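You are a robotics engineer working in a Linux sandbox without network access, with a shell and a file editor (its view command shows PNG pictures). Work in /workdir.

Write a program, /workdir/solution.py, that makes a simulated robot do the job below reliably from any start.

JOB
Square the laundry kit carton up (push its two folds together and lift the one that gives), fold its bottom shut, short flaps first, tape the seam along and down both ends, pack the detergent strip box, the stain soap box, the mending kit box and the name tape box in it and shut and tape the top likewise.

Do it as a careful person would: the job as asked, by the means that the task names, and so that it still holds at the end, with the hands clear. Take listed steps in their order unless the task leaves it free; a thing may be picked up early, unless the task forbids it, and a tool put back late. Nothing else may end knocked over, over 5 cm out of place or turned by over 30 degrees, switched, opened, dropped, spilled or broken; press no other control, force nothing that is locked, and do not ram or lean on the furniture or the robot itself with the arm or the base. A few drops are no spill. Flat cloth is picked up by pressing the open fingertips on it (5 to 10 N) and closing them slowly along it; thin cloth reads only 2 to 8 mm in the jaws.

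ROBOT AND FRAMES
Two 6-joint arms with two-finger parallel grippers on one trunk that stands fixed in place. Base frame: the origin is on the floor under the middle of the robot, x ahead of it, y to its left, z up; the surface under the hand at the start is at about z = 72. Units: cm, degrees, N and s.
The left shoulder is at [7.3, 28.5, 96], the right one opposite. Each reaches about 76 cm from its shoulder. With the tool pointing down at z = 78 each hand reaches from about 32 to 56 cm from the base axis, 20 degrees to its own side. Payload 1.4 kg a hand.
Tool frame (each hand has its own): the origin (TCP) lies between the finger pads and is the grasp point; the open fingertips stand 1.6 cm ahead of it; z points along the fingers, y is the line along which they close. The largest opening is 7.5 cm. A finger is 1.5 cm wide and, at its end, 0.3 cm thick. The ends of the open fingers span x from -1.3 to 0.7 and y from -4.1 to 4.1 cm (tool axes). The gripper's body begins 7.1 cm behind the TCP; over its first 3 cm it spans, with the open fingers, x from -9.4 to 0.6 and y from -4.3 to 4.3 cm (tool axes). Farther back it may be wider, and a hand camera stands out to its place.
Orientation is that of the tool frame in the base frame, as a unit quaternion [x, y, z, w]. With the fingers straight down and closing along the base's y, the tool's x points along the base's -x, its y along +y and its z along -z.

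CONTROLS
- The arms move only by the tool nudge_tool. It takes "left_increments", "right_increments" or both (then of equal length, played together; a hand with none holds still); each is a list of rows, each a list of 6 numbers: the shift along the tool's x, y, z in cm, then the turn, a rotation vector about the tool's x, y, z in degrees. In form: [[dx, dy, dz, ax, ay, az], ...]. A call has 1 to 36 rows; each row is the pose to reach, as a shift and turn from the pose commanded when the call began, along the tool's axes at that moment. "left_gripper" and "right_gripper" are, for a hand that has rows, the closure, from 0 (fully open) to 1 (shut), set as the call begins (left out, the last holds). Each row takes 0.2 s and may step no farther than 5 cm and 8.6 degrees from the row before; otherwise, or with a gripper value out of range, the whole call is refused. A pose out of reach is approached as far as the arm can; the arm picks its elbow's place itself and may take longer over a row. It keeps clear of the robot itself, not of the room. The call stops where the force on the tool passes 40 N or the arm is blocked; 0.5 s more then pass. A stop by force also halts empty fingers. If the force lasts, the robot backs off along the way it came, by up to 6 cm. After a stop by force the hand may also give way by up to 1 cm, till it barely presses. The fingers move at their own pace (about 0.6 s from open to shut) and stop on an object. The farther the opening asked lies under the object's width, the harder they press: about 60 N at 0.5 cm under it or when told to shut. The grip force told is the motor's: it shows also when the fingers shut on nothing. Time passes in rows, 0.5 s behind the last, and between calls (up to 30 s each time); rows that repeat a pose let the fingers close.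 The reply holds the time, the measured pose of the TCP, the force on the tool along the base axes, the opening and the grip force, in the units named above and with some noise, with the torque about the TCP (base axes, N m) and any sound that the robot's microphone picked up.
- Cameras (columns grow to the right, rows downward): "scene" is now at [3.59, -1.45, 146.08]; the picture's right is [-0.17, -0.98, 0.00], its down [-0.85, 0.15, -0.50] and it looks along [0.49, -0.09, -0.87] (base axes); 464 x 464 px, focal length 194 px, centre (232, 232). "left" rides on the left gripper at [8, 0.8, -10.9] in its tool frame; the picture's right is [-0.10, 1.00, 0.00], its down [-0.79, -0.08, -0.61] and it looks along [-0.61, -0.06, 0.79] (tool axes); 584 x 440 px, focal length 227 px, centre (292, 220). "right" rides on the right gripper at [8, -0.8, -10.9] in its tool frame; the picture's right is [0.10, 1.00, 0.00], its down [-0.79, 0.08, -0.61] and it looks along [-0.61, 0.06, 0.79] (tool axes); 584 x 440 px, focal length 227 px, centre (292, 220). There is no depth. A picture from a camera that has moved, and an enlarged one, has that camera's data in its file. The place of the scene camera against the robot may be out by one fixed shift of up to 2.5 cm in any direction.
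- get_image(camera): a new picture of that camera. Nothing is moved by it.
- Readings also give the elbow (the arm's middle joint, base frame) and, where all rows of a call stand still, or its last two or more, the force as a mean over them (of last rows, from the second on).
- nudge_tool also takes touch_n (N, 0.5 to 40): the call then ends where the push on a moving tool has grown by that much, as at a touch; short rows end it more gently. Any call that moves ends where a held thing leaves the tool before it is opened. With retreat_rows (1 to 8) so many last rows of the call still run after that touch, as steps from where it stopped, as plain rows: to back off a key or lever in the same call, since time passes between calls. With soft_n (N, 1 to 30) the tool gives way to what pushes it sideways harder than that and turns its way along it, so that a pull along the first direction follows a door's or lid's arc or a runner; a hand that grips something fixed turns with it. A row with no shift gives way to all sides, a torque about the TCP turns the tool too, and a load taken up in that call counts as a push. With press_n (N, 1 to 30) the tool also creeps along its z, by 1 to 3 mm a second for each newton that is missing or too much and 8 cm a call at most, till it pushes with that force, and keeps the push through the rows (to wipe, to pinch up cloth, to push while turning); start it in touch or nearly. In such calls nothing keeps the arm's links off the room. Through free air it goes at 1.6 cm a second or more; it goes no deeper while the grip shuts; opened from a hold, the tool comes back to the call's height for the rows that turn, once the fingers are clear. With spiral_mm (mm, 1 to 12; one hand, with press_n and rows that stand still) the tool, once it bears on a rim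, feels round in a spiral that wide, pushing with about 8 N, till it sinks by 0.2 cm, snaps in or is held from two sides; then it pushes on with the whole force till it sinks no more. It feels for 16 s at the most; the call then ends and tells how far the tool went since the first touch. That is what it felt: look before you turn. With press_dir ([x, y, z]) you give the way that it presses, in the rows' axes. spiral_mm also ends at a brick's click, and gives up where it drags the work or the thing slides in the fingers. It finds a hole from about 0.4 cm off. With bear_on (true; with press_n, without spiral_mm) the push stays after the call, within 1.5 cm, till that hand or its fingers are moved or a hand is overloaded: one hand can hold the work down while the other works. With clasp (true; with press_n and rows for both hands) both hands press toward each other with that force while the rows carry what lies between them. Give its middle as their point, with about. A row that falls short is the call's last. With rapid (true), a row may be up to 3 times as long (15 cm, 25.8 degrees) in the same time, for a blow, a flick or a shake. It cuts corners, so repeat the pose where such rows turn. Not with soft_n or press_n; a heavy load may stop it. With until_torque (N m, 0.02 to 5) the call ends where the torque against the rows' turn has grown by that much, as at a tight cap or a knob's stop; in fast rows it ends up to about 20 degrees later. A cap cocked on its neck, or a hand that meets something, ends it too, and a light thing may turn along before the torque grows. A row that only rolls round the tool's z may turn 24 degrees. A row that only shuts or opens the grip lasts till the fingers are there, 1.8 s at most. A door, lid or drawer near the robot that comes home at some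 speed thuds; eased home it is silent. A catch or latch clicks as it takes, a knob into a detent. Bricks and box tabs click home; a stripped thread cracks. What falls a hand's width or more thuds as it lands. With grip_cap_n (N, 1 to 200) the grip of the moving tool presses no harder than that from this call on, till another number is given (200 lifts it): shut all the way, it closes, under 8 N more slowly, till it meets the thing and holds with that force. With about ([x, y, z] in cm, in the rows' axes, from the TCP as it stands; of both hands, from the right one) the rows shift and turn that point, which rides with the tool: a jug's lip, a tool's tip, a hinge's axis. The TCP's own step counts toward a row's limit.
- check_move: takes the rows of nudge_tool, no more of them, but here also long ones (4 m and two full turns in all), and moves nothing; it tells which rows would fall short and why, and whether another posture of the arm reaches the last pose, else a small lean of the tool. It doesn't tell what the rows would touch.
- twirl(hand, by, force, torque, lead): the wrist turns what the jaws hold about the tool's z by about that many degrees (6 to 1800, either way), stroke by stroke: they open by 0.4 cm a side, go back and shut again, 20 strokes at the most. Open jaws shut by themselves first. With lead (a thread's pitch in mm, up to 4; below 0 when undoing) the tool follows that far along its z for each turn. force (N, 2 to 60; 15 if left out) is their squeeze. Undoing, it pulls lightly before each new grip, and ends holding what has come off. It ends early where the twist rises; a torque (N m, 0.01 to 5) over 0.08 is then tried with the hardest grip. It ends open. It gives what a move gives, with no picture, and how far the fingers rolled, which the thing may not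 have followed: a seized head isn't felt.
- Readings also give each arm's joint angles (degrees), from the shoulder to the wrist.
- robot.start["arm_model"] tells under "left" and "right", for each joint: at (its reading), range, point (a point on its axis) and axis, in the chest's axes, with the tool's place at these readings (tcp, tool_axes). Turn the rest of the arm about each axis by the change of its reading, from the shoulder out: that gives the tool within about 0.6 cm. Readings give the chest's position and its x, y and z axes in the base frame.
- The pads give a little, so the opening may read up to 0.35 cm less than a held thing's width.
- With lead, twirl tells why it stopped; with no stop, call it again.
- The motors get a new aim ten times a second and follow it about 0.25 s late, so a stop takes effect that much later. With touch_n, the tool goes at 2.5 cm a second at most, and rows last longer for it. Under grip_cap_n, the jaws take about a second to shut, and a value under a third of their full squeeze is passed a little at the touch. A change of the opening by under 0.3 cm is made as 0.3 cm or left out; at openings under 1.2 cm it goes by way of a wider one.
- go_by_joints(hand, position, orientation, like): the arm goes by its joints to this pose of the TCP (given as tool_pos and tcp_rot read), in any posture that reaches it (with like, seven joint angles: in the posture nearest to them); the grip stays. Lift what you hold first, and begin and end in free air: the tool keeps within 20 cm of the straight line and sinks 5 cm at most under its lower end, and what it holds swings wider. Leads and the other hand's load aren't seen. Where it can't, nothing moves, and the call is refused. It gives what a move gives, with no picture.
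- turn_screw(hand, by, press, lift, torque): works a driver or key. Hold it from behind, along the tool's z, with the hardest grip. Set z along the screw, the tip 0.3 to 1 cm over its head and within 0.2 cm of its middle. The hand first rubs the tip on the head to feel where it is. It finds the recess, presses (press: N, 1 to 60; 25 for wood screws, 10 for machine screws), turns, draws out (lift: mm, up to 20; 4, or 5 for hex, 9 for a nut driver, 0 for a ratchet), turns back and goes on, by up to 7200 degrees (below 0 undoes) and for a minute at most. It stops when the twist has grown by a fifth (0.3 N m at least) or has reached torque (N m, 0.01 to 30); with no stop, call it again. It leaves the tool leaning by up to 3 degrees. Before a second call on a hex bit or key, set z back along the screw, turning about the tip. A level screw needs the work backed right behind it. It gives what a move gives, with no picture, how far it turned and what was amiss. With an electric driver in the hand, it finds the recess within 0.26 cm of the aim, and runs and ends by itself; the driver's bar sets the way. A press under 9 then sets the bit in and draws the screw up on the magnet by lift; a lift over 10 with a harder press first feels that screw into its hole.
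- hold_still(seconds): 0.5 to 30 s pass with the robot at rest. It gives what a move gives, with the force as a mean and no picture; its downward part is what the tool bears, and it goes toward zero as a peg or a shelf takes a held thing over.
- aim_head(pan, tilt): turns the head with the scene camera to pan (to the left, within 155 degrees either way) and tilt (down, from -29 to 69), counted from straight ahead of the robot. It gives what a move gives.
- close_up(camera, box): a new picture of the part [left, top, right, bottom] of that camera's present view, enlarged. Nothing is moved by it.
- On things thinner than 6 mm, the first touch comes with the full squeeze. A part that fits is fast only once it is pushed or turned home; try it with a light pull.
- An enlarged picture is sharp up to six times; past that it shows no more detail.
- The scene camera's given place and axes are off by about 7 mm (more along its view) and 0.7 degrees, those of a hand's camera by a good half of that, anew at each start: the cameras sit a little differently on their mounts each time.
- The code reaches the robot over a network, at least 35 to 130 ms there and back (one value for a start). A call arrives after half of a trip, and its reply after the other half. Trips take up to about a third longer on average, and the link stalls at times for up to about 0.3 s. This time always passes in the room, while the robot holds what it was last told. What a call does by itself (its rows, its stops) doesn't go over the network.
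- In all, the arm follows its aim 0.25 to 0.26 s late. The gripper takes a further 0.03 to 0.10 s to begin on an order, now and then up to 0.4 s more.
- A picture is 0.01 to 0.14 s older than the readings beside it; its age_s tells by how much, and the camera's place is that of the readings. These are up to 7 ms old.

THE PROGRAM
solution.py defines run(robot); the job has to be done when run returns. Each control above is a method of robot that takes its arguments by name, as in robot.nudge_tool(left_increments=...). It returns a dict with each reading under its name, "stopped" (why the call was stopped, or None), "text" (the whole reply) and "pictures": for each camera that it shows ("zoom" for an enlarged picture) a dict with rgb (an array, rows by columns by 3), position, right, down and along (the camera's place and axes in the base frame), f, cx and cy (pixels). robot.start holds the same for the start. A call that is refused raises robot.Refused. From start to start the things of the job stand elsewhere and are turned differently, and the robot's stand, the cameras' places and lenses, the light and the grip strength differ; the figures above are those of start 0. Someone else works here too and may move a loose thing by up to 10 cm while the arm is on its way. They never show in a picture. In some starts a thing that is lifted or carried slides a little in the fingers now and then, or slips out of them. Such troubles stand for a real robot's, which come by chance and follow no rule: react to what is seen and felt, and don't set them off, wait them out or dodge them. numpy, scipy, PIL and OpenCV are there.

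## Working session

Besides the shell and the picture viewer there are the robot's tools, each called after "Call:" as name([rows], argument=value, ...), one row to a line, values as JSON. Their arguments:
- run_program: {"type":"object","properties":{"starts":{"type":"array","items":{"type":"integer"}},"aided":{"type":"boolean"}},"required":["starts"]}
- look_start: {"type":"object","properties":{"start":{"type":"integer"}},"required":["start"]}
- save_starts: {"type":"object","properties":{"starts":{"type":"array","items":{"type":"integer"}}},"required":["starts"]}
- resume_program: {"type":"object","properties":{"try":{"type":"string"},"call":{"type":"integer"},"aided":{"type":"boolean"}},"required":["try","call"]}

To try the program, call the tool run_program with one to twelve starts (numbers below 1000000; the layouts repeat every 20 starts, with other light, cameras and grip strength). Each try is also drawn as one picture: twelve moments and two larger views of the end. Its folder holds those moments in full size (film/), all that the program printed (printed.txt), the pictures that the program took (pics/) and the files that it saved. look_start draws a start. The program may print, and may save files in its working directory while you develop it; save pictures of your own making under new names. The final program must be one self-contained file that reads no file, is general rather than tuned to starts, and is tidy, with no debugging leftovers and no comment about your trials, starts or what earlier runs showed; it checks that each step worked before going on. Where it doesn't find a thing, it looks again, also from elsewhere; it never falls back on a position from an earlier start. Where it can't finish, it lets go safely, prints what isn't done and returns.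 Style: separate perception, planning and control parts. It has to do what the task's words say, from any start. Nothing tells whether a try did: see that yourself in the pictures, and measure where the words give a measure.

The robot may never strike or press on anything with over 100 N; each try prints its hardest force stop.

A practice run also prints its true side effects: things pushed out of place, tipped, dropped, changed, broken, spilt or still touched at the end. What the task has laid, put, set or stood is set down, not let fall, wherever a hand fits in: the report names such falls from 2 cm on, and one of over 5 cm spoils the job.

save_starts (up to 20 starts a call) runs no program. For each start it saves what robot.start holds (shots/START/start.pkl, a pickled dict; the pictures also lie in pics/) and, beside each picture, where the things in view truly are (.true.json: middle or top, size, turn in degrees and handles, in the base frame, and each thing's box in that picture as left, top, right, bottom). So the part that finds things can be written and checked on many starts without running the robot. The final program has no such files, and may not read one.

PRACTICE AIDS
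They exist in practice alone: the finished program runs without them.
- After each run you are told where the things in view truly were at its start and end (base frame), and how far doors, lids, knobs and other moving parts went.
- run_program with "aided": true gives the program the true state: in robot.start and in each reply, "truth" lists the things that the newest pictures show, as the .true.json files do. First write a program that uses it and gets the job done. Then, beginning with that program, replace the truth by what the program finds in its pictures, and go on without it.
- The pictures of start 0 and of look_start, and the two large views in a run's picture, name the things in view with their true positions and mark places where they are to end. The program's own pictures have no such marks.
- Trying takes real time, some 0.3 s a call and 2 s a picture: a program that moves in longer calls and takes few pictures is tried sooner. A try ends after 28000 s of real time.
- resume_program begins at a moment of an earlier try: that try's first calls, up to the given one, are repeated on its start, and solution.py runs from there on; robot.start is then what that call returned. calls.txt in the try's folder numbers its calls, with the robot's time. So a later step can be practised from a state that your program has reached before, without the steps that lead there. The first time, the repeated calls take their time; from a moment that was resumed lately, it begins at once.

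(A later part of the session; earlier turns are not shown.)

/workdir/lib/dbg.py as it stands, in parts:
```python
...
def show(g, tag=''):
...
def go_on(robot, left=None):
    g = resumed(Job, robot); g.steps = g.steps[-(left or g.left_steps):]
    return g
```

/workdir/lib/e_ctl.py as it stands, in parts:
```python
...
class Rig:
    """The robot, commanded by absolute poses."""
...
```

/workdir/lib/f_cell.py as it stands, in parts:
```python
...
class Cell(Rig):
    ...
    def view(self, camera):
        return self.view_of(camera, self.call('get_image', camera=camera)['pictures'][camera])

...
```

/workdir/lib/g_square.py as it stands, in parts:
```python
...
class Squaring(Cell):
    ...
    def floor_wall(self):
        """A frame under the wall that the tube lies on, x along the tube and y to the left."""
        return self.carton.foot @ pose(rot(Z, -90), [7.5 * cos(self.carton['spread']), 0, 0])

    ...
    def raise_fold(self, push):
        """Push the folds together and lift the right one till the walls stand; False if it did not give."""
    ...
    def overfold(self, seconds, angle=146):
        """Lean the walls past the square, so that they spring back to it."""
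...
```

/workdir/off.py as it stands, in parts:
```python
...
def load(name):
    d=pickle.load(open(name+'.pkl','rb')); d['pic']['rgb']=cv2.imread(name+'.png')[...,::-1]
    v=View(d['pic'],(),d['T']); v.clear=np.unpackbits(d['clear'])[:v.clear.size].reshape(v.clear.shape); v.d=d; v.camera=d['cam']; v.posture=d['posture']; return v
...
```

```bash
cd /workdir; cat lib/j_tape.py lib/k_pack.py lib/m_job.py; cat sh.py; cat runs/094_start21/log.txt | cut -c1-200 | head; cat runs/094_start24/log.txt | cut -c1-200 | head -20
```

```text
class Taping(Folding):
    """Working the tape gun with the right hand while the left one holds the flaps down."""
    CARRYING = pose(tool_down(0, 10), [-9.5, -2.6, 2.3])    # the hand's pose on the lying gun, to move it
    WORKING = pose(tool_down(180, -25), [-10, -2.6, 2.3])  # and to tape with it
    WEIGHT, MASS_POINT = 4.7, np.array([-1.5, -1.2, 2.9])
    # The roller's way: how far along the seam and how high over the lid, the gun's slope, and the push along and up in N.
    STRIP = ((19, 5, 80, 0, 0), (16, -5, 84, 0, 0), (12.6, -5, 84, -5, 0), (12.6, -0.5, 80, -5, 2), (12.2, 0.9, 78, -4, -2),
             (11, 1.25, 76, -3, -7), (8, 1.25, 72, -2, -8), (4.5, 1.25, 67, -1.5, -8), (-5, 1.25, 55, -1.5, -8), (-5, 14, 55, 0, 0))

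    def bearing(self, gun, hold, push=(0, 0, 0)):
        """The command that holds the gun at a pose against its weight and pushes with its roller."""
        kin, back = self.right.kin, inv(hold)
        return kin.straining(kin.straining(gun @ hold, self.WEIGHT * Z, apply(back, self.MASS_POINT)), push, apply(back, Gun.ROLLER))

    @staticmethod
    def gun_on(S, along, up, slope, aside=0.0):
        """The gun's pose with its roller at a place over the seam S."""
        u, v = cos(slope) * X - sin(slope) * Z, sin(slope) * X + cos(slope) * Z
        return S @ tip_at(np.column_stack([u, v, np.cross(u, v)]), [along, aside, PLY + up], Gun.ROLLER)

    def holding(self, S, yaw, lean, up=0.5, force=0.0, along=-7.0):
        return self.left.kin.straining(S @ tip_at(tool_down(yaw, lean), [along, 0, up]), -force * Z)

    def taping_room(self, carton):
        """The room left when this carton is taped, and the left hand's turn and lean for it."""
        S, load = self.seam(carton), placed(inv(self.WORKING), Gun.BALLS)
        limits = dict(but=[self.carton, self.gun], touch=[Block(*carton.changed(**dict.fromkeys(Carton.UPPER, 90)).bounds())])
        _, right, _, q = self.ranked('right', variants(), lambda: [self.gun_on(S, *step[:3]) @ self.WORKING for step in self.STRIP],
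                                     load=load, **limits)[0]
        _, left, choice, _ = self.ranked('left', variants((0, 10, -10), (45, 55, 35)), lambda *c: [self.holding(S, *c, 1.5), self.holding(S, *c, 7, 0, -11)],
                                         OPEN, avoid=[Cluster(self.right.kin.balls(q[7], 2.3, load))], **limits)[0]
        return min(left, right), choice

    def taping_spot(self):
        """The carton where it is best taped, with room to spin it."""
        middle = self.work_place()
        spots = [self.carton.changed(x=middle[0] + x, y=middle[1] + y, yaw=yaw)
                 for x in (0, -2.5, 2.5) for y in (0, -3, -6, 3) for yaw in (-42, -50, -58, -66)]

        def merit(spot):
            spinning = min(self.clearance(spot.changed(yaw=yaw)) for yaw in range(0, 180, 30))
            return min(self.taping_room(spot)[0], 3.0) + min(spinning, 2.5) - 0.08 * math.dist(middle, spot.foot[:2, 3])

        return max(spots, key=merit)

    def gun_place(self, carton):
        """Where the gun can lie so that the right hand takes it both ways, clear of the spinning carton."""
        spinning = Cluster(np.array([[carton['x'], carton['y'], BOARD_Z + z, 15.0] for z in (0, 8, 16)]))
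        options = []
        for x, y, yaw in itertools.product(range(-6, 13, 3), range(-39, -14, 3), range(0, 100, 8)):
            gun = Gun(*apply(self.board.foot, [x, y, 0])[:2], self.board['yaw'] + yaw)
            balls = placed(gun.foot, Gun.BALLS)
            over = (np.abs(apply(inv(self.board.foot), balls[2:, :3])[:, :2]) - (16, 43)).max()
            if over < 0 and spinning.distance(balls) > 0:
                options.append((0.01 * yaw + 0.04 * math.hypot(x - 4, y + 32) + 0.3 * max(0.0, 5 - spinning.distance(balls)), (gun,)))
        return self.plan('right', options, lambda gun: [shifted(gun.foot @ hold, up * Z) for hold in (self.CARRYING, self.WORKING) for up in (0, 9)],
                         opening=5.5, but=[self.gun, self.carton], avoid=[spinning])[0]

    def find_gun(self):
        points = apply(self.gun.bounds()[0], CORNERS * (self.gun.bounds()[1] + [2, 3, 0]))
        views = [self.look_from('right', points, near=22, far=38), self.overview(points, 12)]
        self.gun = self.find(self.gun, 'right', 12, 30, [view for view in views if view is not None])

    def take_gun(self, hold):
        arm = self.right
        self.find_gun()
        T = self.gun.foot @ hold
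        if self.ranked('right', variants(), lambda: [T, shifted(T, 8 * Z)], 6.0, but=[self.gun])[0][1] < -1.0:
            raise Upset('the tape gun cannot be taken where it lies')
        self.go('right', shifted(T, 8 * Z), 6.0)
        self.confirm(self.gun)
        self.move(right=shifted(T, 3 * Z), speed=10)
        self.servo(right=T, tries=2, speed=6)
        self.move(right=arm.aim, grip={'right': 0.0}, hold=4)
        if not 1.6 < arm.width < 3.0:
            self.release('right', 6.0, shifted(T, 9 * Z))
            raise Upset('the tape gun was not gripped')
        arm.held, arm.hold, arm.load, self.gun = self.gun, hold, placed(inv(hold), Gun.BALLS + [0, 0, 0, 0.7]), None
        self.move(right=[self.bearing(shifted(arm.held.foot, up * Z), hold) for up in (1, 5)], speed=6)

    def release(self, side, opening, way):
        arm = self.arms[side]
        arm.held, arm.load = None, None
        self.move(**{side: arm.aim}, grip={side: opening}, grip_cap_n=200, hold=3)
        self.move(**{side: way}, speed=10)

    def lay_gun(self, gun):
        hold = self.right.hold
        self.go('right', self.bearing(shifted(gun.foot, 6 * Z), hold), speed=15)
        self.move(right=self.bearing(shifted(gun.foot, 2.5 * Z), hold), speed=8)
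        self.servo(right=shifted(gun.foot @ hold, 1.5 * Z), tries=1, speed=6)
        self.move(right=[self.bearing(gun.foot, hold), gun.foot @ hold], speed=2, hold=1)
        self.gun = gun.changed()
        self.release('right', 6.0, shifted(self.right.aim, 9 * Z))

    def move_gun(self, goal):
        """Bring the gun to a place, and see that it lies there."""
        for _ in range(3):
            distance, angle = gap(self.gun.foot, goal.foot)
            if distance < 2.8 and angle < 12:
                return
            self.take_gun(self.CARRYING)
            self.lay_gun(goal)
            self.find_gun()
        raise Failed('the tape gun does not get to its place')

    def lay_strip(self, rack):
        """Lay one strip up the far end wall and along the seam, well past its middle."""
        S, (_, choice) = self.seam(), self.taping_room(self.carton)

        def roller(*steps):
            return [self.bearing(self.gun_on(S, *step[:3]), self.WORKING, S[:3, :3] @ (step[3], 0, step[4])) for step in steps]

        self.go('left', self.holding(S, *choice, 9), OPEN)
        self.confirm(self.carton)
        self.servo(self.holding(S, *choice, 5.5), tries=1)
        self.move([self.holding(S, *choice, 2), self.holding(S, *choice, 0.5, 8), self.holding(S, *choice, 0.5, 18)], speed=4, hold=1)
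        self.left.busy, self.carton = True, self.carton.changed(**dict.fromkeys(Carton.UPPER, 90))
        self.take_gun(self.WORKING)
        self.go('right', *roller(self.STRIP[0]), speed=15)
        self.move(right=roller(self.STRIP[1]), speed=8, hold=2)
        self.move(right=roller(self.STRIP[2]), speed=3, hold=2)
        self.move(right=roller(*self.STRIP[3:8]), speed=3, hold=1)
        self.left.busy = False
        self.move([self.holding(S, *choice, 2.5), self.holding(S, *choice, 7, 0, -11)], speed=8)
        self.make_way('left', self.right.kin.balls(self.right.kin.solve(np.array(roller(*self.STRIP[7:]))), 2.3, self.right.load))
        self.move(right=roller(self.STRIP[8]), speed=3, hold=1)
        self.move(right=roller(self.STRIP[9]), speed=6)
        self.lay_gun(rack)

    def tape_end(self, spot, yaw, rack):
        """Turn one end of the carton away from the robot and tape the seam from there."""
        self.move_gun(rack)
        self.shift_to(spot['x'], spot['y'], yaw)
        self.lay_strip(rack)
        self.find_flaps(90, 88)
        if min(self.carton['long+'], self.carton['long-']) < 78:
            raise Upset('the tape does not hold the flaps')


class Packing(Taping):
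    """Putting the packets into the carton: two rows and two layers, toward its far end."""
    FLOOR, SQUEEZE = 0.76, 14.0
    SLOTS = {'detergent strip box': (3.5, 0.0), 'stain soap box': (-3.6, 0.0),  # aside of the seam, and over the floor
             'mending kit box': (3.0, 2.8), 'name tape box': (-3.0, 3.0)}

    @staticmethod
    def hand_on(packet, off, lean, tilt=0.0):
        """The hand's pose in a packet's frame, its fingertips `off` ahead of the middle."""
        return tip_at(tool_down(0, lean, tilt), [off, 0, max(0.65, 2 * packet.half[2] - 1.9) + 0.7 * packet.half[1] * sin(abs(tilt))])

    @staticmethod
    def gape(packet):
        return min(OPEN, 2 * packet.half[1] + 2.2)

    def picks(self, side, packet, leans, tilts):
        """The ranked ways (flip, off, lean, tilt) for a hand to take a packet."""
        def way(flip, *hold):
            T = packet.changed(yaw=packet['yaw'] + flip).foot @ self.hand_on(packet, *hold)
            return [T, shifted(T, 4 * Z)]

        options = [(abs(off) * 0.2 + abs(tilt) * 0.1, (flip, off, lean, tilt))
                   for flip, off, lean, tilt in itertools.product((0, 180), (0, 1.3, -1.3, -2.6), leans, tilts)]
        return self.ranked(side, options, way, self.gape(packet), but=[packet])

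    def stowing(self, carton, packet, off, lean, tilt, along):
        """The hand's poses from over the carton down to the packet's place in it."""
        aside, layer = self.SLOTS[packet.name]
        S, floor = shifted(self.seam(carton), -carton.rim * Z), self.FLOOR + layer
        way = []
        for share, height, pitch in ((0.3, 19.3, 10), (0.3, 14.5, 3), (0.45, 10.5, 0), (0.7, floor + 3, 0), (1, floor, 0)):
            R = rot(X, math.copysign(tilt, aside)) @ rot(Y, -pitch)
            lift = packet.half[1] * sin(tilt) + packet.half[0] * sin(pitch)
            way.append(S @ pose(R, [along, aside * share, height + lift]) @ self.hand_on(packet, off, lean))
        return way

    def stows(self, side, carton, packet):
        """The ranked ways (off, lean, tilt, along) for a hand to put a packet in."""
        T, half = carton.parts()
        options = [(0.25 * abs(along - 2.3) + 0.03 * tilt, (off, lean, tilt, along)) for off, lean, tilt, along in
                   itertools.product((0, 1.3, -1.3, -2.6), (0, 6, 12, 18, 24), (8, 13, 18), np.arange(1.4, 4.0, 0.8))]
        return self.ranked(side, options, lambda *c: self.stowing(carton, packet, *c), 2 * packet.half[1] + 0.3, but=[self.carton, packet],
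                           touch=[Block(T[i], half[i]) for i in range(8)])

    def plan_packing(self, side, packet):
        """The merit, the room left, and a pick and a stow that go together."""
        best = {}
        for stow in self.stows(side, self.carton, packet)[::-1]:
            best[stow[2][:2]] = stow
        pairs = [(min(pick[1] + 1, stow[1]) + 0.3 * (pick[0] + stow[0]) - 0.08 * abs(pick[2][2] - lean), min(pick[1], stow[1]), pick[2], stow[2])
                 for pick in self.picks(side, packet, range(-6, 34, 6), (0, 7, -7))
                 for (off, lean), stow in best.items() if off == pick[2][1] and abs(pick[2][2] - lean) <= 12]
        return max(pairs, key=lambda pair: pair[0])

    def packing_spot(self):
        """The hand that packs, and the carton where that hand reaches into it best."""
        middle, plans = self.work_place(), []
        flared = self.carton.changed(**dict(zip(Carton.UPPER, (-28, -15) * 2)))
        side = 'left'
        for x, y, yaw in itertools.product((-1, 1.5), (3, 0, 6), (-32, -38, -26)):
            spot = flared.changed(x=middle[0] + x, y=middle[1] + y, yaw=yaw)
            rooms = [self.stows(side, spot, Packet(0, 0, 0, name))[0][1] for name in list(Packet.KINDS)[:2]]
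            plans.append((min(*rooms, 2.0) + min(self.clearance(spot), 3.0) - 0.001 * len(plans), side, spot))
        return max(plans, key=lambda plan: plan[0])[1:]

    def find_packet(self, name):
        """Find a packet near where it was last known, whichever side of it is up; None if it is not there."""
        last, views = self.packets[name], []
        others = self.loose([last])
        for attempt in range(4):
            side = min(self.arms, key=lambda side: np.linalg.norm(self.arms[side].kin.base - last.foot[:2, 3]) + 8 * (side == 'right'))
            points = apply(last.foot, CORNERS * (last.half + np.array([1, 1, 0]) * (5 + 4 * attempt)))
            taken = [view.posture for view in views if view.camera == side]
            fresh = self.look_from(side, points, unlike=taken, near=22 + 4 * attempt, far=36 + 5 * attempt), self.overview(points, 6 + 5 * attempt)
            views, fits = views[-2:] + [view for view in fresh if view is not None], []
            for up in (2, 1, 0):
                fits.append(fitted(Packet(last['x'], last['y'], last['yaw'], name, up), views, 12 + 7 * attempt, 90, others))
                if fits[0][1] > 0.62:
                    break
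            found, rating = max(fits, key=lambda fit: fit[1])
            if rating > 0.55 - 0.05 * attempt:
                self.packets[name] = found
                return found
        return None

    def lies_inside(self, side, name):
        """Whether a hand's camera, held over the carton, sees a packet's colour through its opening."""
        S = self.seam()
        options = variants((15, 25, 5, 35), (2, 0, 4), (11, 9.5, 13))

        def over(lean, along, up):
            return [S @ tip_at(tool_down(0, lean), [along, 0, up])]

        self.go(side, *over(*self.plan(side, options, over, -1.5, opening=OPEN, but=[self.carton])), OPEN, hold=2)
        view = self.view(side)
        opening = view.project(apply(S, [[x, y, 0] for x in np.arange(-10, 10, 0.3) for y in np.arange(-6.6, 6.7, 0.3)]))
        print('  inside', *[f'{100 * view.look_up(view.colour((c,)) * view.clear, opening).mean():.1f}' for _, c in Packet.KINDS.values()])
        return view.look_up(view.colour(Packet.KINDS[name][1:]) * view.clear, opening).mean() > 0.012

    def topple(self, packet):
        """Push a packet that stands on edge over onto its face."""
        height, others = 2 * packet.half[2], self.obstacles([packet])

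        def way(toward, yaw, lean):
            R, ahead = tool_down(yaw, lean), packet.foot[:3, 1] * toward
            start = packet.foot[:3, 3] + (height - 1.0) * Z - ahead * (packet.half[1] + bulge(R, ahead, 1.0))
            return [tip_at(R, start + ahead * along + up * Z) for along, up in ((-1.5, 5), (-1.5, 0), (0.7 * height, 0), (0.7 * height, 5))]

        def crowded(toward):
            landing = np.array([[*apply(packet.foot, [0, toward * (packet.half[1] + height / 2), 1]), height / 2]])
            return max(0.0, 1 - min(other.distance(landing) for other in others))

        options = [(cost + crowded(choice[0]), choice) for cost, choice in variants((1, -1), (0, 30, -30, 60, -60), (15, 0, 30, 45))]
        side, (_, left, choice, _) = max(((side, self.ranked(side, options, way, but=[packet])[0]) for side in self.arms), key=lambda plan: plan[1][0])
        if left < -1.0:
            raise Failed(f'the {packet.name} is out of reach')
        self.go(side, way(*choice)[0], 0.0)
        self.move(**{side: way(*choice)[1:]}, speed=4)

    def take(self, side, packet, flip, *hold):
        """Grip a packet gently and lift it."""
        arm, packet = self.arms[side], packet.changed(yaw=packet['yaw'] + flip)
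        T, self.packets[packet.name] = packet.foot @ self.hand_on(packet, *hold), packet
        self.go(side, shifted(T, 5.5 * Z), self.gape(packet))
        self.confirm(packet)
        self.servo(**{side: shifted(T, 3.2 * Z)}, tries=1, speed=8)
        self.move(**{side: shifted(arm.aim, -3.2 * Z)}, speed=2.5, touch_n=7)
        if arm.tip[2] - apply(T, TIP)[2] < 0.9:
            self.move(**{side: arm.aim}, grip={side: 0.0}, grip_cap_n=self.SQUEEZE, hold=7)
        if abs(arm.width - 2 * packet.half[1]) > 0.7:
            self.release(side, OPEN, shifted(T, 7 * Z))
            raise Upset(f'the {packet.name} was not gripped')
        centres = np.linspace(-1, 1, 3)[:, None] * (packet.half[0] - packet.half[1], 0, 0) + packet.half * Z
        arm.held, arm.hold = self.packets.pop(packet.name), inv(packet.foot) @ T
        arm.load = placed(inv(arm.hold), np.column_stack([centres, np.full(3, packet.half[1] + 0.5)]))
        self.move(**{side: shifted(arm.aim, 5 * Z)}, speed=8)

    def set_down(self, side, packet):
        T = packet.foot @ self.arms[side].hold
        self.go(side, shifted(T, 4 * Z), speed=18)
        self.move(**{side: shifted(T, -1.5 * Z)}, speed=2.5, touch_n=5)
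        self.packets[packet.name] = packet
        self.release(side, self.gape(packet), shifted(self.arms[side].aim, 6 * Z))

    def stow(self, side, packet, choice, short_of):
        """Lower the held packet to its place, or at most `short_of` cm short of it, and let go."""
        arm, way = self.arms[side], self.stowing(self.carton, packet, *choice)
        self.go(side, way[0], speed=18)
        self.confirm(self.carton)
        self.servo(**{side: way[1]}, tries=1, speed=6)
        lag = arm.aim[:3, 3] - arm.pose[:3, 3]
        self.move(**{side: [shifted(T, lag) for T in way[2:-1] + [shifted(way[-1], -0.8 * Z)]]}, speed=2.5, touch_n=6)
        depth = arm.pose[2, 3] - way[-1][2, 3]
        print('  stow', np.array(choice), 'depth', round(depth, 1))
        rising = [T for T in way[::-1] if T[2, 3] > arm.pose[2, 3] + 1] or [way[0]]
        if depth > short_of:
            self.move(**{side: rising}, speed=8)
            raise Upset(f'something in the carton is in the way of the {packet.name}')
        self.packets[packet.name] = packet.changed(x=self.carton['x'], y=self.carton['y'])
        self.release(side, min(OPEN, arm.width + 1.0), rising)

    def relay(self, packet, packer):
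        """Move a packet to where the packing hand takes it better."""
        side, (_, left, pick, _) = max(((side, self.picks(side, packet, range(-12, 48, 6), (0, 8, -8, 16, -16))[0]) for side in self.arms),
                                       key=lambda plan: plan[1][0])
        if left < -1.5:
            raise Failed(f'the {packet.name} is out of reach')
        spots = [packet.changed(x=x, y=y, yaw=yaw) for yaw in range(-90, 91, 30) for x, y, _ in
                 apply(self.board.foot, [[x, y, 0] for x in range(-10, 11, 4) for y in range(-38, 39, 4)])]
        things = self.obstacles([packet])
        spots = [(0.01 * math.dist(spot.foot[:2, 3], packet.foot[:2, 3]), (spot,)) for spot in spots
                 if min(thing.distance(np.column_stack([spot.corners(), np.zeros(8)])) for thing in things) > 3]
        merits = {}
        for hand, T in ((side, self.hand_on(packet, *pick[1:])), (packer, self.hand_on(packet, 0, 12))):
            for merit, _, (spot,), _ in self.ranked(hand, spots, lambda spot: [spot.foot @ T, shifted(spot.foot @ T, 5 * Z)], OPEN, but=[packet]):
                merits[spot] = min(merits.get(spot, 99), merit)
        self.take(side, packet, *pick)
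        self.set_down(side, max(merits, key=merits.get))

    def pack(self, name, side, spot):
        """Find a packet, bring it nearer if need be, and put it in the carton."""
        self.shift_to(spot['x'], spot['y'], self.carton['yaw'] + wrapped(spot['yaw'] - self.carton['yaw'], 180), (3.5, 10))
        for attempt in range(6):
            near = math.dist(self.packets[name].foot[:2, 3], self.carton.foot[:2, 3]) < 18
            inside = near and self.lies_inside(side, name)
            packet = None if inside else self.find_packet(name)
            if packet is None:
                if not (inside or self.lies_inside(side, name)):
                    raise Failed(f'the {name} is not found')
                del self.packets[name]
                return
            if packet.up != 2:
                self.topple(packet)
                continue
            _, left, pick, stow = self.plan_packing(side, packet)
            print('  pack', name[:5], round(left, 1), pick)
            if left < -0.3 and attempt < 2:
                self.relay(packet, side)
            else:
                self.take(side, packet, *pick)
                self.stow(side, packet, stow, min(1.9 + 0.9 * self.upsets, 3.7))
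        raise Failed(f'the {name} is not packed')


# ======================================================================================
# The job
# ======================================================================================

class Job(Packing):
    """The steps in their order, each begun afresh after an upset."""

    def __init__(self, robot):
        super().__init__(robot)
        self.upsets, self.home = 0, None
        self.steps = [('find the things', self.begin),
                      ('square the carton up', self.square_up),
                      ('stand it on its top flaps', self.stand),
                      ('fold the bottom shut', lambda: self.fold_shut(False)),
                      ('tape the bottom', self.tape),
                      ('turn the carton over', lambda: self.turn_over(self.work_place())),
                      ('pack the four boxes', self.fill),
                      ('fold the top shut', lambda: self.fold_shut(True)),
                      ('tape the top', self.tape),
                      ('put the tape gun back', lambda: self.move_gun(self.home))]

    def persist(self, step, *arguments):
        for self.upsets in range(5):
            try:
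                return step(*arguments)
            except Upset as upset:
                print(f'{upset}; trying again')
                self.let_go()
                self.find_again()
        raise Failed('it went wrong too often')

    def let_go(self):
        """Lift the hands, and put what they hold back where they took it."""
        self.move(*(shifted(arm.pose, 5 * Z * (arm.busy or arm.held is not None)) for arm in self.arms.values()), speed=8)
        for side, arm in self.arms.items():
            arm.busy, arm.astray = False, True
        for side, arm in self.arms.items():
            thing = arm.held
            if thing is not None and arm.load is not None:
                try:
                    self.lay_gun(thing) if isinstance(thing, Gun) else self.set_down(side, thing)
                except Upset as upset:
                    print(upset)
            if arm.held is not None:
                below = (arm.pose @ inv(arm.hold))[:, 3]
                fallen = thing.changed(x=below[0], y=below[1])
                if isinstance(thing, Gun):
                    self.gun = fallen
                else:
                    self.packets[thing.name] = fallen
                self.release(side, OPEN, arm.aim)

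    def find_again(self):
        if self.carton.stance == 'lying' and not self.carton['short+']:
            self.find_tube(self.carton, 10, 20)
        else:
            self.find_carton(self.carton, 8, 20)

    def begin(self):
        self.survey()
        self.home = self.gun.changed()

    def stand(self):
        if self.carton['spread'] < 80:
            self.square_up()
        self.stand_up(self.work_place())

    def tape(self):
        spot = self.taping_spot()
        rack = self.gun_place(spot)
        if self.carton.stance == 'upright':
            rack = self.gun.changed()
        yaw = self.carton['yaw'] + wrapped(spot['yaw'] - self.carton['yaw'], 180)
        print('  tape', round(spot['x']), round(spot['y']), spot['yaw'], np.round(self.taping_room(spot)[0], 1), np.round(list(rack.values.values())))
        for turn in (0, -180):
            self.persist(self.tape_end, spot, yaw + turn, rack)

    def fill(self):
        side, spot = self.packing_spot()
        print('  fill', side, round(spot['x']), round(spot['y']), spot['yaw'])
        self.persist(self.shift_to, spot['x'], spot['y'], self.carton['yaw'] + wrapped(spot['yaw'] - self.carton['yaw'], 180))
        if self.carton['short+'] > -15:
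            self.persist(self.open_wide)
        for name in Packet.KINDS:
            if name in self.packets:
                self.persist(self.pack, name, side, spot)

    def work(self):
        try:
            while self.steps:
                self.persist(self.steps[0][1])
                del self.steps[0]
        except Failed as failure:
            print(f'Stopped: {failure}. Not done: ' + '; '.join(name for name, _ in self.steps) + '.')
            self.let_go()
import sys,cv2,numpy as np,glob
d=sys.argv[1]; d=glob.glob(f'/workdir/runs/{d}*')[0]; cols=int(sys.argv[2]); w=int(sys.argv[3])
ims=[]
for n in sys.argv[4:]:
    for f in sorted(glob.glob(f'{d}/v{n}*.png')):
        im=cv2.imread(f); im=cv2.resize(im,(w,int(w*im.shape[0]/im.shape[1])),interpolation=cv2.INTER_AREA); cv2.putText(im,f[-8:-4],(3,14),0,.5,(0,255,0),1); ims.append(im)
h=max(i.shape[0] for i in ims); M=np.zeros((h*((len(ims)+cols-1)//cols),w*cols,3),np.uint8)
for j,i in enumerate(ims): M[h*(j//cols):h*(j//cols)+i.shape[0],w*(j%cols):w*(j%cols)+i.shape[1]]=i
cv2.imwrite('/workdir/v/m.png',M)cat: runs/094_start21/log.txt: No such file or directory
cat: runs/094_start24/log.txt: No such file or directory
```

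```bash
cd /workdir; ls runs/096_start21 | head -100 | tr '\n' ' '; echo; sed -n 24,64p runs/096_start21/calls.txt | cut -c1-170; ls runs/094_start21 | tr '\n' ' ' | cut -c1-900; cat runs/094_start21/printed.txt | cut -c1-200 | head -20
```

```text
calls.txt film film.png log.txt pics printed.txt solution.py state.pkl v000l.pkl v000l.png v000r.pkl v000r.png v000s.pkl v000s.png v002r.pkl v002r.png v004r.pkl v004r.png v006r.pkl v006r.png v009r.pkl v009r.png v011r.pkl v011r.png v013l.pkl v013l.png v015l.pkl v015l.png v017l.pkl v017l.png v019l.pkl v019l.png v021l.pkl v021l.png v024s.pkl v024s.png v025s.pkl v025s.png v027s.pkl v027s.png v028l.pkl v028l.png v029r.pkl v029r.png v051s.pkl v051s.png v052l.pkl v052l.png v053r.pkl v053r.png v057s.pkl v057s.png v058l.pkl v058l.png v059r.pkl v059r.png v076s.pkl v076s.png v077l.pkl v077l.png v078r.pkl v078r.png v082s.pkl v082s.png v083l.pkl v083l.png v084r.pkl v084r.png v102s.pkl v102s.png v103l.pkl v103l.png v104r.pkl v104r.png v108s.pkl v108s.png v109l.pkl v109l.png v110r.pkl v110r.png v126s.pkl v126s.png v127l.pkl v127l.png v128r.pkl v128r.png v132s.pkl v132s.png v133l.pkl v133l.png v134r.pkl v134r.png v150s.pkl v150s.png v151l.pkl v151l.png v152r.pkl v152r.png v154s.pkl v154s.png 
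24 69.7 s close_up
25 69.9 s get_image
26 77.3 s nudge_tool
27 77.3 s close_up
28 77.4 s get_image
29 77.4 s get_image
30 78.7 s nudge_tool
31 80.8 s nudge_tool
32 83.1 s nudge_tool
33 84.0 s nudge_tool
34 85.6 s nudge_tool
35 87.1 s nudge_tool
36 90.1 s nudge_tool
37 92.2 s nudge_tool
38 94.4 s nudge_tool
39 99.4 s nudge_tool
40 100.5 s nudge_tool
41 103.1 s nudge_tool
42 106.2 s nudge_tool
43 108.2 s nudge_tool
44 109.4 s nudge_tool
45 119.9 s hold_still
46 123.8 s nudge_tool
47 124.9 s nudge_tool
48 125.8 s go_by_joints
49 126.5 s go_by_joints
50 130.6 s nudge_tool
51 130.7 s close_up
52 130.7 s get_image
53 130.8 s get_image
54 135.2 s nudge_tool
55 139.3 s nudge_tool
56 141.5 s nudge_tool
57 141.5 s close_up
58 141.6 s get_image
59 141.7 s get_image
60 143.2 s nudge_tool
61 144.0 s nudge_tool
62 146.0 s nudge_tool
63 147.0 s nudge_tool
64 148.5 s nudge_tool
calls.txt film film.png pics printed.txt solution.py state.pkl v000l.pkl v000l.png v000r.pkl v000r.png v000s.pkl v000s.png v002r.pkl v002r.png v004r.pkl v004r.png v006r.pkl v006r.png v008r.pkl v008r.png v010r.pkl v010r.png v012l.pkl v012l.png v014l.pkl v014l.png v016l.pkl v016l.png v018l.pkl v018l.png v020l.pkl v020l.png v022s.pkl v022s.png v023s.pkl v023s.png v025s.pkl v025s.png v026l.pkl v026l.png v027r.pkl v027r.png v049s.pkl v049s.png v050l.pkl v050l.png v051r.pkl v051r.png v054s.pkl v054s.png v065s.pkl v065s.png v066l.pkl v066l.png v067r.pkl v067r.png v069s.pkl v069s.png v070l.pkl v070l.png v071r.pkl v071r.png v086s.pkl v086s.png v087l.pkl v087l.png v088r.pkl v088r.png v104s.pkl v104s.png v105l.pkl v105l.png v106r.pkl v106r.png v113s.pkl v113s.png v114l.pkl v114l.png v115r.pkl v115r.png v117s.pkl v117s.png v118l.pkl v118l.png v119r.pkl v119r.png 
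#23 55s begin | 30,-14/89 2,0,0,0,0 
#51 118s square 38,-6,81/88 Lw=92 | 38,-6/88 91,0,0,0,0 
  stand right 2.1 [  3.  50.  -1.  44. -80.] -0.5
#67 157s stand 33,-11,86/12 Bb=-12 | 34,-11/13 89,0,0,0,0 
#81 L p=20.6,-14.1,101.1 c=20.6,-14.1,101.1 F=0,1,-1 Bb=-19 Fb=-19  STOP ow 6: the arm would meet the other arm; short by 0.8 cm and 0.
#83 L p=20.6,-14.1,101.1 c=20.6,-14.1,101.1 F=0,1,-1  STOP ow 1: the arm would meet the other arm; short by 1.4 cm and 0.
  confirm carton 0.73 0.77 [0.5 2. ] 3
  confirm carton 0.61 0.67 [1.1 2.3] 3
#129 R p=46.8,-7.5,101.3 c=46.8,-7.5,101.3 F=-0,-1,-1 Lb=42 Lw=85 Rb=43  STOP ow 8: the arm would meet the other arm; short by 0.4 cm and 1.
#131 R p=46.8,-7.5,102.8 c=46.8,-7.5,102.8 F=1,0,0 Lw=85  STOP ow 2: the arm would meet the other arm; short by 1.5 cm and 0.
#134 R p=46.8,-7.5,102.8 c=46.8,-7.5,102.8 F=1,-0,-0 Lw=85  STOP ow 1: the arm would meet the other arm; short by 2.9 cm and 3.
!! limit right [ 20.  35.  41.  83.  56. -70.]
#136 R p=46.8,-7.5,102.8 c=46.8,-7.5,102.8 F=1,-1,1 Lw=85  STOP ow 1: the arm would meet the other arm; short by 1.2 cm and 1.
#139 R p=46.8,-7.5,102.8 c=46.8,-7.5,102.8 F=-0,1,0 Lw=85  STOP ow 1: the arm would meet the other arm; short by 3.0 cm and 3.
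!! limit right [ 20.  35.  41.  83.  56. -70.]
#141 R p=46.7,-7.5,102.8 c=46.7,-7.5,102.8 F=-2,-0,0 Lw=85  STOP ow 1: the arm would meet the other arm; short by 1.1 cm and 1.
#141 246s <lambd 33,-11,86/9 Bb=-17 Fb=-19 Lb=42 Lw=85 Rb=43 | 34,-10/12 95,41,-12,44,-12 
Stopped: the right arm is blocked. Not done: fold the bottom shut; tape the bottom; turn the carton over; pack the four boxes; fold the top shut; tape the top; put the tape gun back.
```

```bash
cd /workdir; sed -n 22,50p runs/096_start37/calls.txt | cut -c1-200; diff lib_bak10/g_square.py lib/g_square.py; cat runs/096_start24/log.txt runs/096_start33/log.txt | cut -c1-200
```

```text
22 50.7 s close_up
23 50.9 s get_image
24 58.2 s nudge_tool
25 58.2 s close_up
26 58.3 s get_image
27 58.4 s get_image
28 59.6 s nudge_tool
29 61.7 s nudge_tool
30 63.6 s nudge_tool
31 64.6 s nudge_tool
32 66.2 s nudge_tool
33 67.5 s nudge_tool
34 69.9 s nudge_tool
35 71.8 s nudge_tool
36 73.8 s nudge_tool
37 78.9 s nudge_tool
38 80.7 s nudge_tool
39 82.7 s nudge_tool
40 85.9 s nudge_tool
41 87.8 s nudge_tool
42 91.4 s nudge_tool
43 102.0 s hold_still
44 106.9 s nudge_tool
45 108.1 s nudge_tool
46 109.0 s go_by_joints
47 109.8 s go_by_joints
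48 114.3 s nudge_tool
49 114.4 s close_up
50 114.4 s get_image
75a76
>         self.confirm(self.carton)
117a119
>             self.confirm(self.carton)
#23 63s begin | 39,-19/-88 2,0,0,0,0 
#52 131s square 40,-17,81/-87 Lw=92 | 40,-17/-87 92,0,0,0,0 
  stand right 1.4 [ -3.  50.  -1.  44. -80.] 1.8
#70 176s stand 37,-9,86/14 Bb=-11 Lw=99 | 37,-9/11 86,0,0,0,0 
  confirm carton 0.7 0.71 [0.7 3. ] 3
  confirm carton 0.73 0.83 [1.4 0. ] 3
  confirm carton 0.72 0.85 [1.1 4.3] 3
#113 L p=29.8,-8.5,91.7 c=29.8,-8.5,91.7 F=-2,3,2 R p=41.0,-12.6,91.7 c=38.4,-12.8,91.0 F=4,-3,11 Bb=-21 Fb=-19 Lb=81 Lw=86 Rb=76  STOP ow 3: the arm would meet the other arm; short by 0.4 cm and 0.
  confirm carton 0.54 0.74 [1.9 2. ] 3
!! limit left [ 38.  35.  40.  84.  73. -39.]
  confirm carton 0.71 0.76 [1. 2.] 3
  confirm carton 0.58 0.59 [0.5 2.3] 3
  confirm carton 0.56 0.57 [0.5 2.3] 3
#238 462s <lambd 36,-10,86/-18 Bb=54 Fb=53 Lb=101 Lw=88 Rb=96 | 36,-10/-18 92,-7,53,95,53 
Stopped: the flaps do not fold shut. Not done: fold the bottom shut; tape the bottom; turn the carton over; pack the four boxes; fold the top shut; tape the top; put the tape gun back.
#23 58s begin | 34,-16/87 2,0,0,0,0 
#51 125s square 39,-15,81/90 Lw=92 | 39,-15/89 92,0,0,0,0 
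  stand right 0.5 [ -5.5  50.   -1.   44.  -80. ] 2.2
!! limit right [  0. -56. 174.  13.  41. -88.]
#69 171s stand 36,-8,86/13 Bb=-11 | 37,-9/11 86,0,0,0,0 
  confirm carton 0.67 0.81 [0.5 8.3] 3
  confirm carton 0.71 0.74 [0.5 0. ] 3
  confirm carton 0.75 0.75 [0. 0.] 3
  confirm carton 0.53 0.55 [0. 2.] 3
  confirm carton 0.52 0.52 [0. 2.] 3
  confirm carton 0.52 0.52 [0.3 2.3] 3
#225 462s <lambd 35,-10,86/-15 Bb=54 Fb=53 Lb=101 Lw=87 Rb=98 | 35,-11/-15 92,6,53,23,53 
Stopped: the flaps do not fold shut. Not done: fold the bottom shut; tape the bottom; turn the carton over; pack the four boxes; fold the top shut; tape the top; put the tape gun back.
```

```bash
cd /workdir; python3 sh.py 096_start21 4 400 027s 028l 029r 051s 052l 057s 076s 077l; cp v/m.png v/a.png; python3 sh.py 096_start37 4 400 025s 026l 027r 049s 050l 051r 074s 075l; cp v/m.png v/b.png; python3 - <<E
import pickle,glob
for r in ('096_start21','096_start37'):
  for f in sorted(glob.glob(f'/workdir/runs/{r}/v*s.pkl'))[1:9]:
    d=pickle.load(open(f,'rb')); t=d['truth']
    print(r,f[-9:-4], {k:round(v) for k,v in d['carton'][0].items() if k in 'x y yaw spread'.split()}, t.get('c',{}).get('centre'), t.get('c',{}).get('turn'), t.get('c left wall',{}).get('now'))
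E
```

```text
096_start21 v024s {'x': 30, 'y': -14, 'yaw': 89, 'spread': 2} [29.7, -7.3, 73.1] None 2.0
096_start21 v025s {'x': 30, 'y': -14, 'yaw': 89, 'spread': 2} [29.7, -7.3, 73.1] None 2.0
096_start21 v027s {'x': 30, 'y': -14, 'yaw': 89, 'spread': 2} [29.7, -7.3, 73.1] None 2.0
096_start21 v051s {'x': 38, 'y': -7, 'yaw': 89, 'spread': 90} [37.5, -6.0, 73.1] None 33.0
096_start21 v057s {'x': 38, 'y': -12, 'yaw': 89, 'spread': 32} [37.5, -6.0, 73.1] None 32.4
096_start21 v076s {'x': 38, 'y': -8, 'yaw': 89, 'spread': 90} [37.4, -8.1, 73.1] None 21.7
096_start21 v082s {'x': 38, 'y': -14, 'yaw': 89, 'spread': 21} [37.4, -8.1, 73.1] None 21.7
096_start21 v102s {'x': 38, 'y': -8, 'yaw': 89, 'spread': 90} [37.4, -7.3, 73.1] None 38.5
096_start37 v022s {'x': 33, 'y': -2, 'yaw': 91, 'spread': 2} [33.6, 5.5, 73.1] None 2.0
096_start37 v023s {'x': 33, 'y': -2, 'yaw': 91, 'spread': 2} [33.6, 5.5, 73.1] None 2.0
096_start37 v025s {'x': 33, 'y': -2, 'yaw': 91, 'spread': 2} [33.6, 5.5, 73.1] None 2.0
096_start37 v049s {'x': 39, 'y': -2, 'yaw': 91, 'spread': 90} [38.4, 10.8, 73.1] None 15.4
096_start37 v055s {'x': 38, 'y': 3, 'yaw': 93, 'spread': 14} [38.4, 10.8, 73.1] None 15.4
096_start37 v074s {'x': 39, 'y': -1, 'yaw': 93, 'spread': 90} [38.6, 10.9, 73.1] None 14.8
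096_start37 v080s {'x': 39, 'y': 3, 'yaw': 95, 'spread': 14} [38.6, 10.9, 73.1] None 14.8
096_start37 v099s {'x': 39, 'y': -1, 'yaw': 95, 'spread': 90} [38.7, 11.2, 73.1] None 14.0
```

View /workdir/v/a.png

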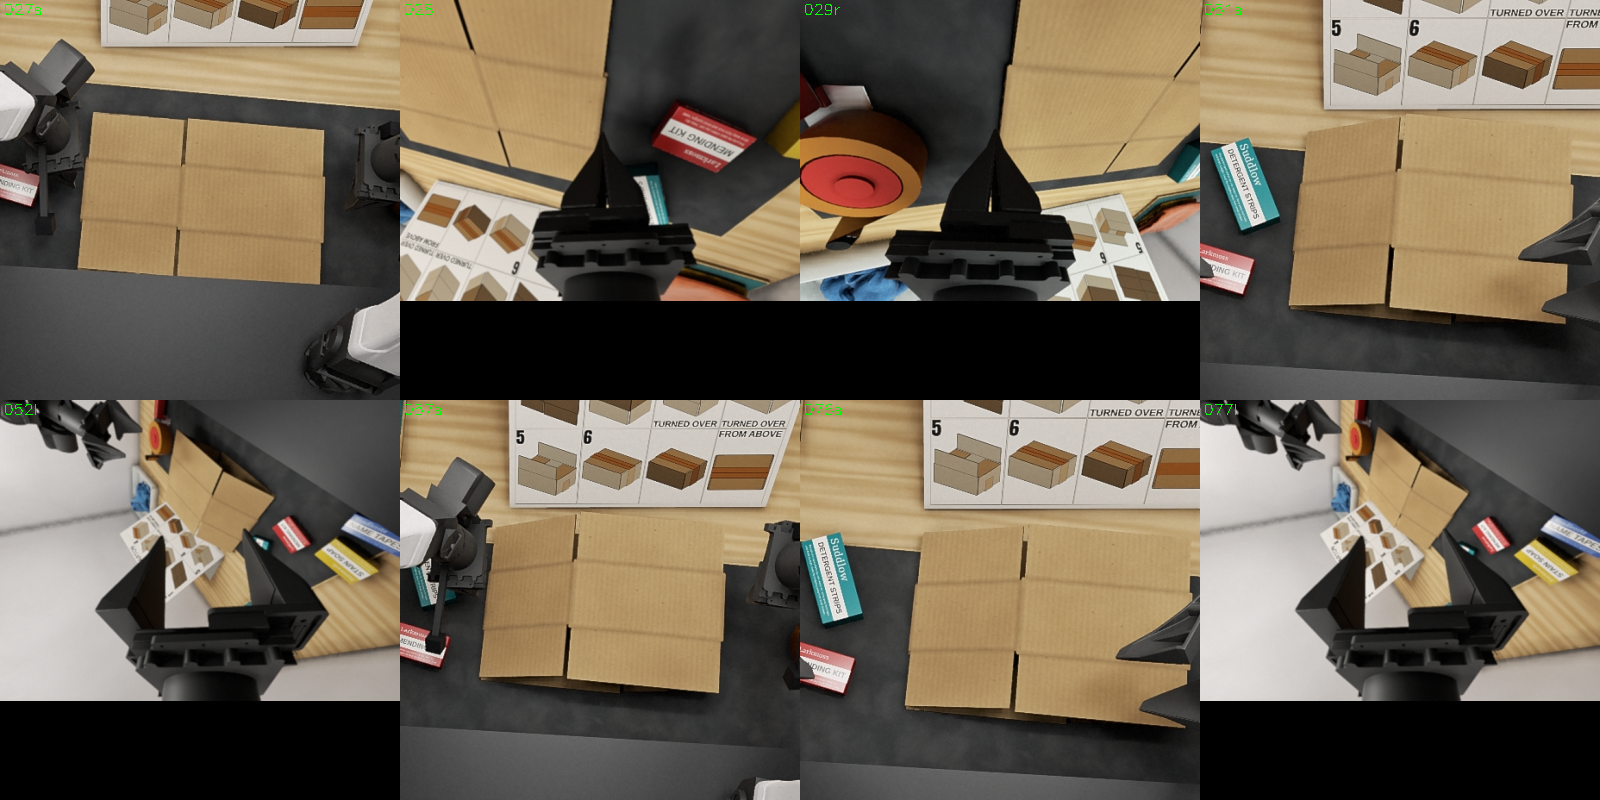

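View /workdir/v/b.png

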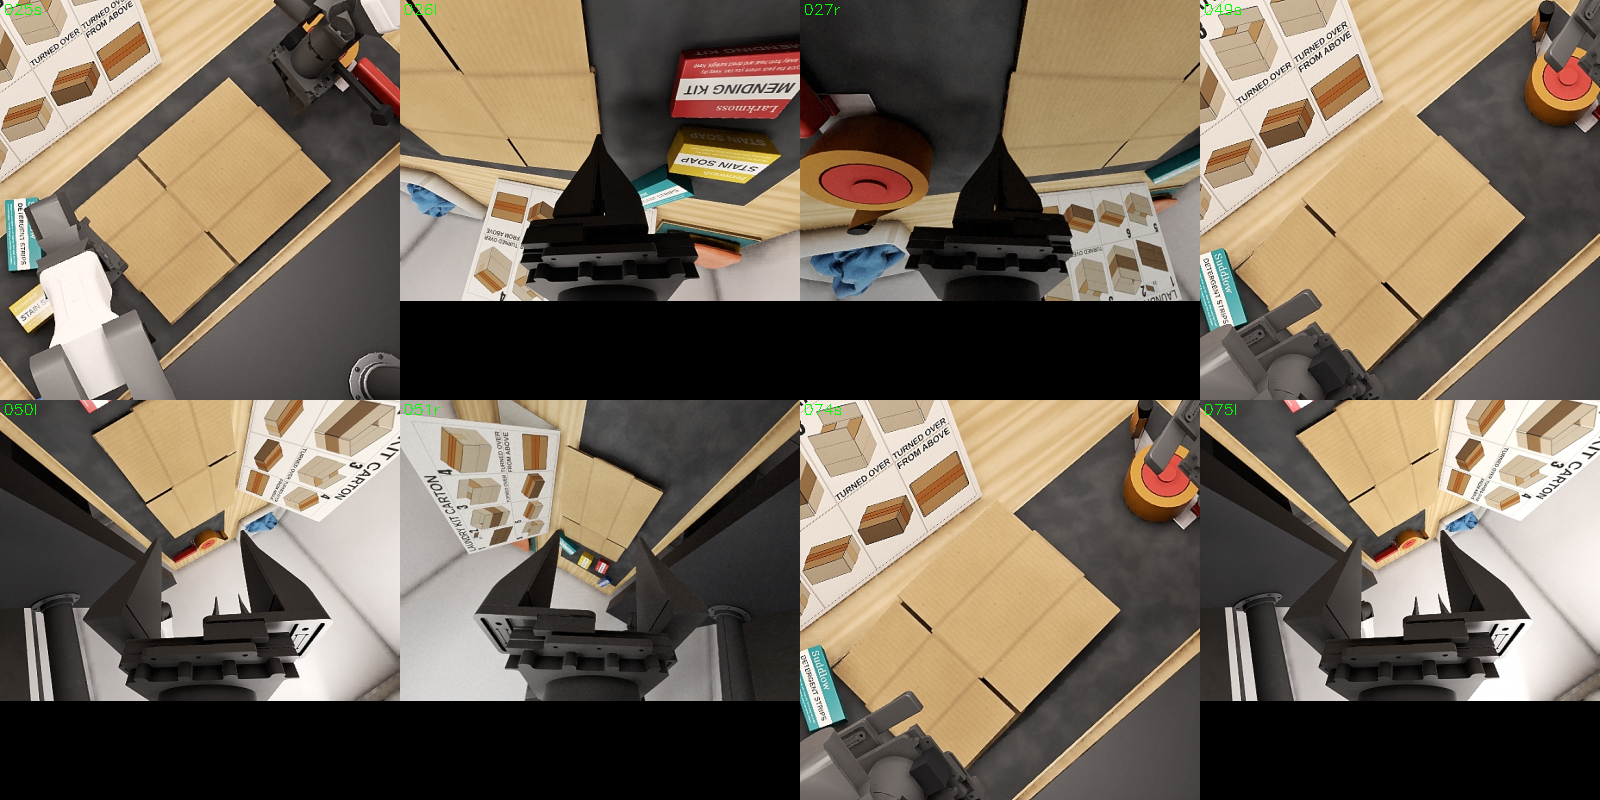

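```bash
cd /workdir; cat > lib/x3.py <<E
def run(robot):
    g=go_on(robot,9); Rig.VERBOSE=True; g.ref=g.floor_wall(); Rig.SPLIT=False
    print(g.raise_fold(26)); g.view('scene'); g.view('left'); g.overfold(10); g.show()
E
./mkj x3
```

```text
(no output)
```

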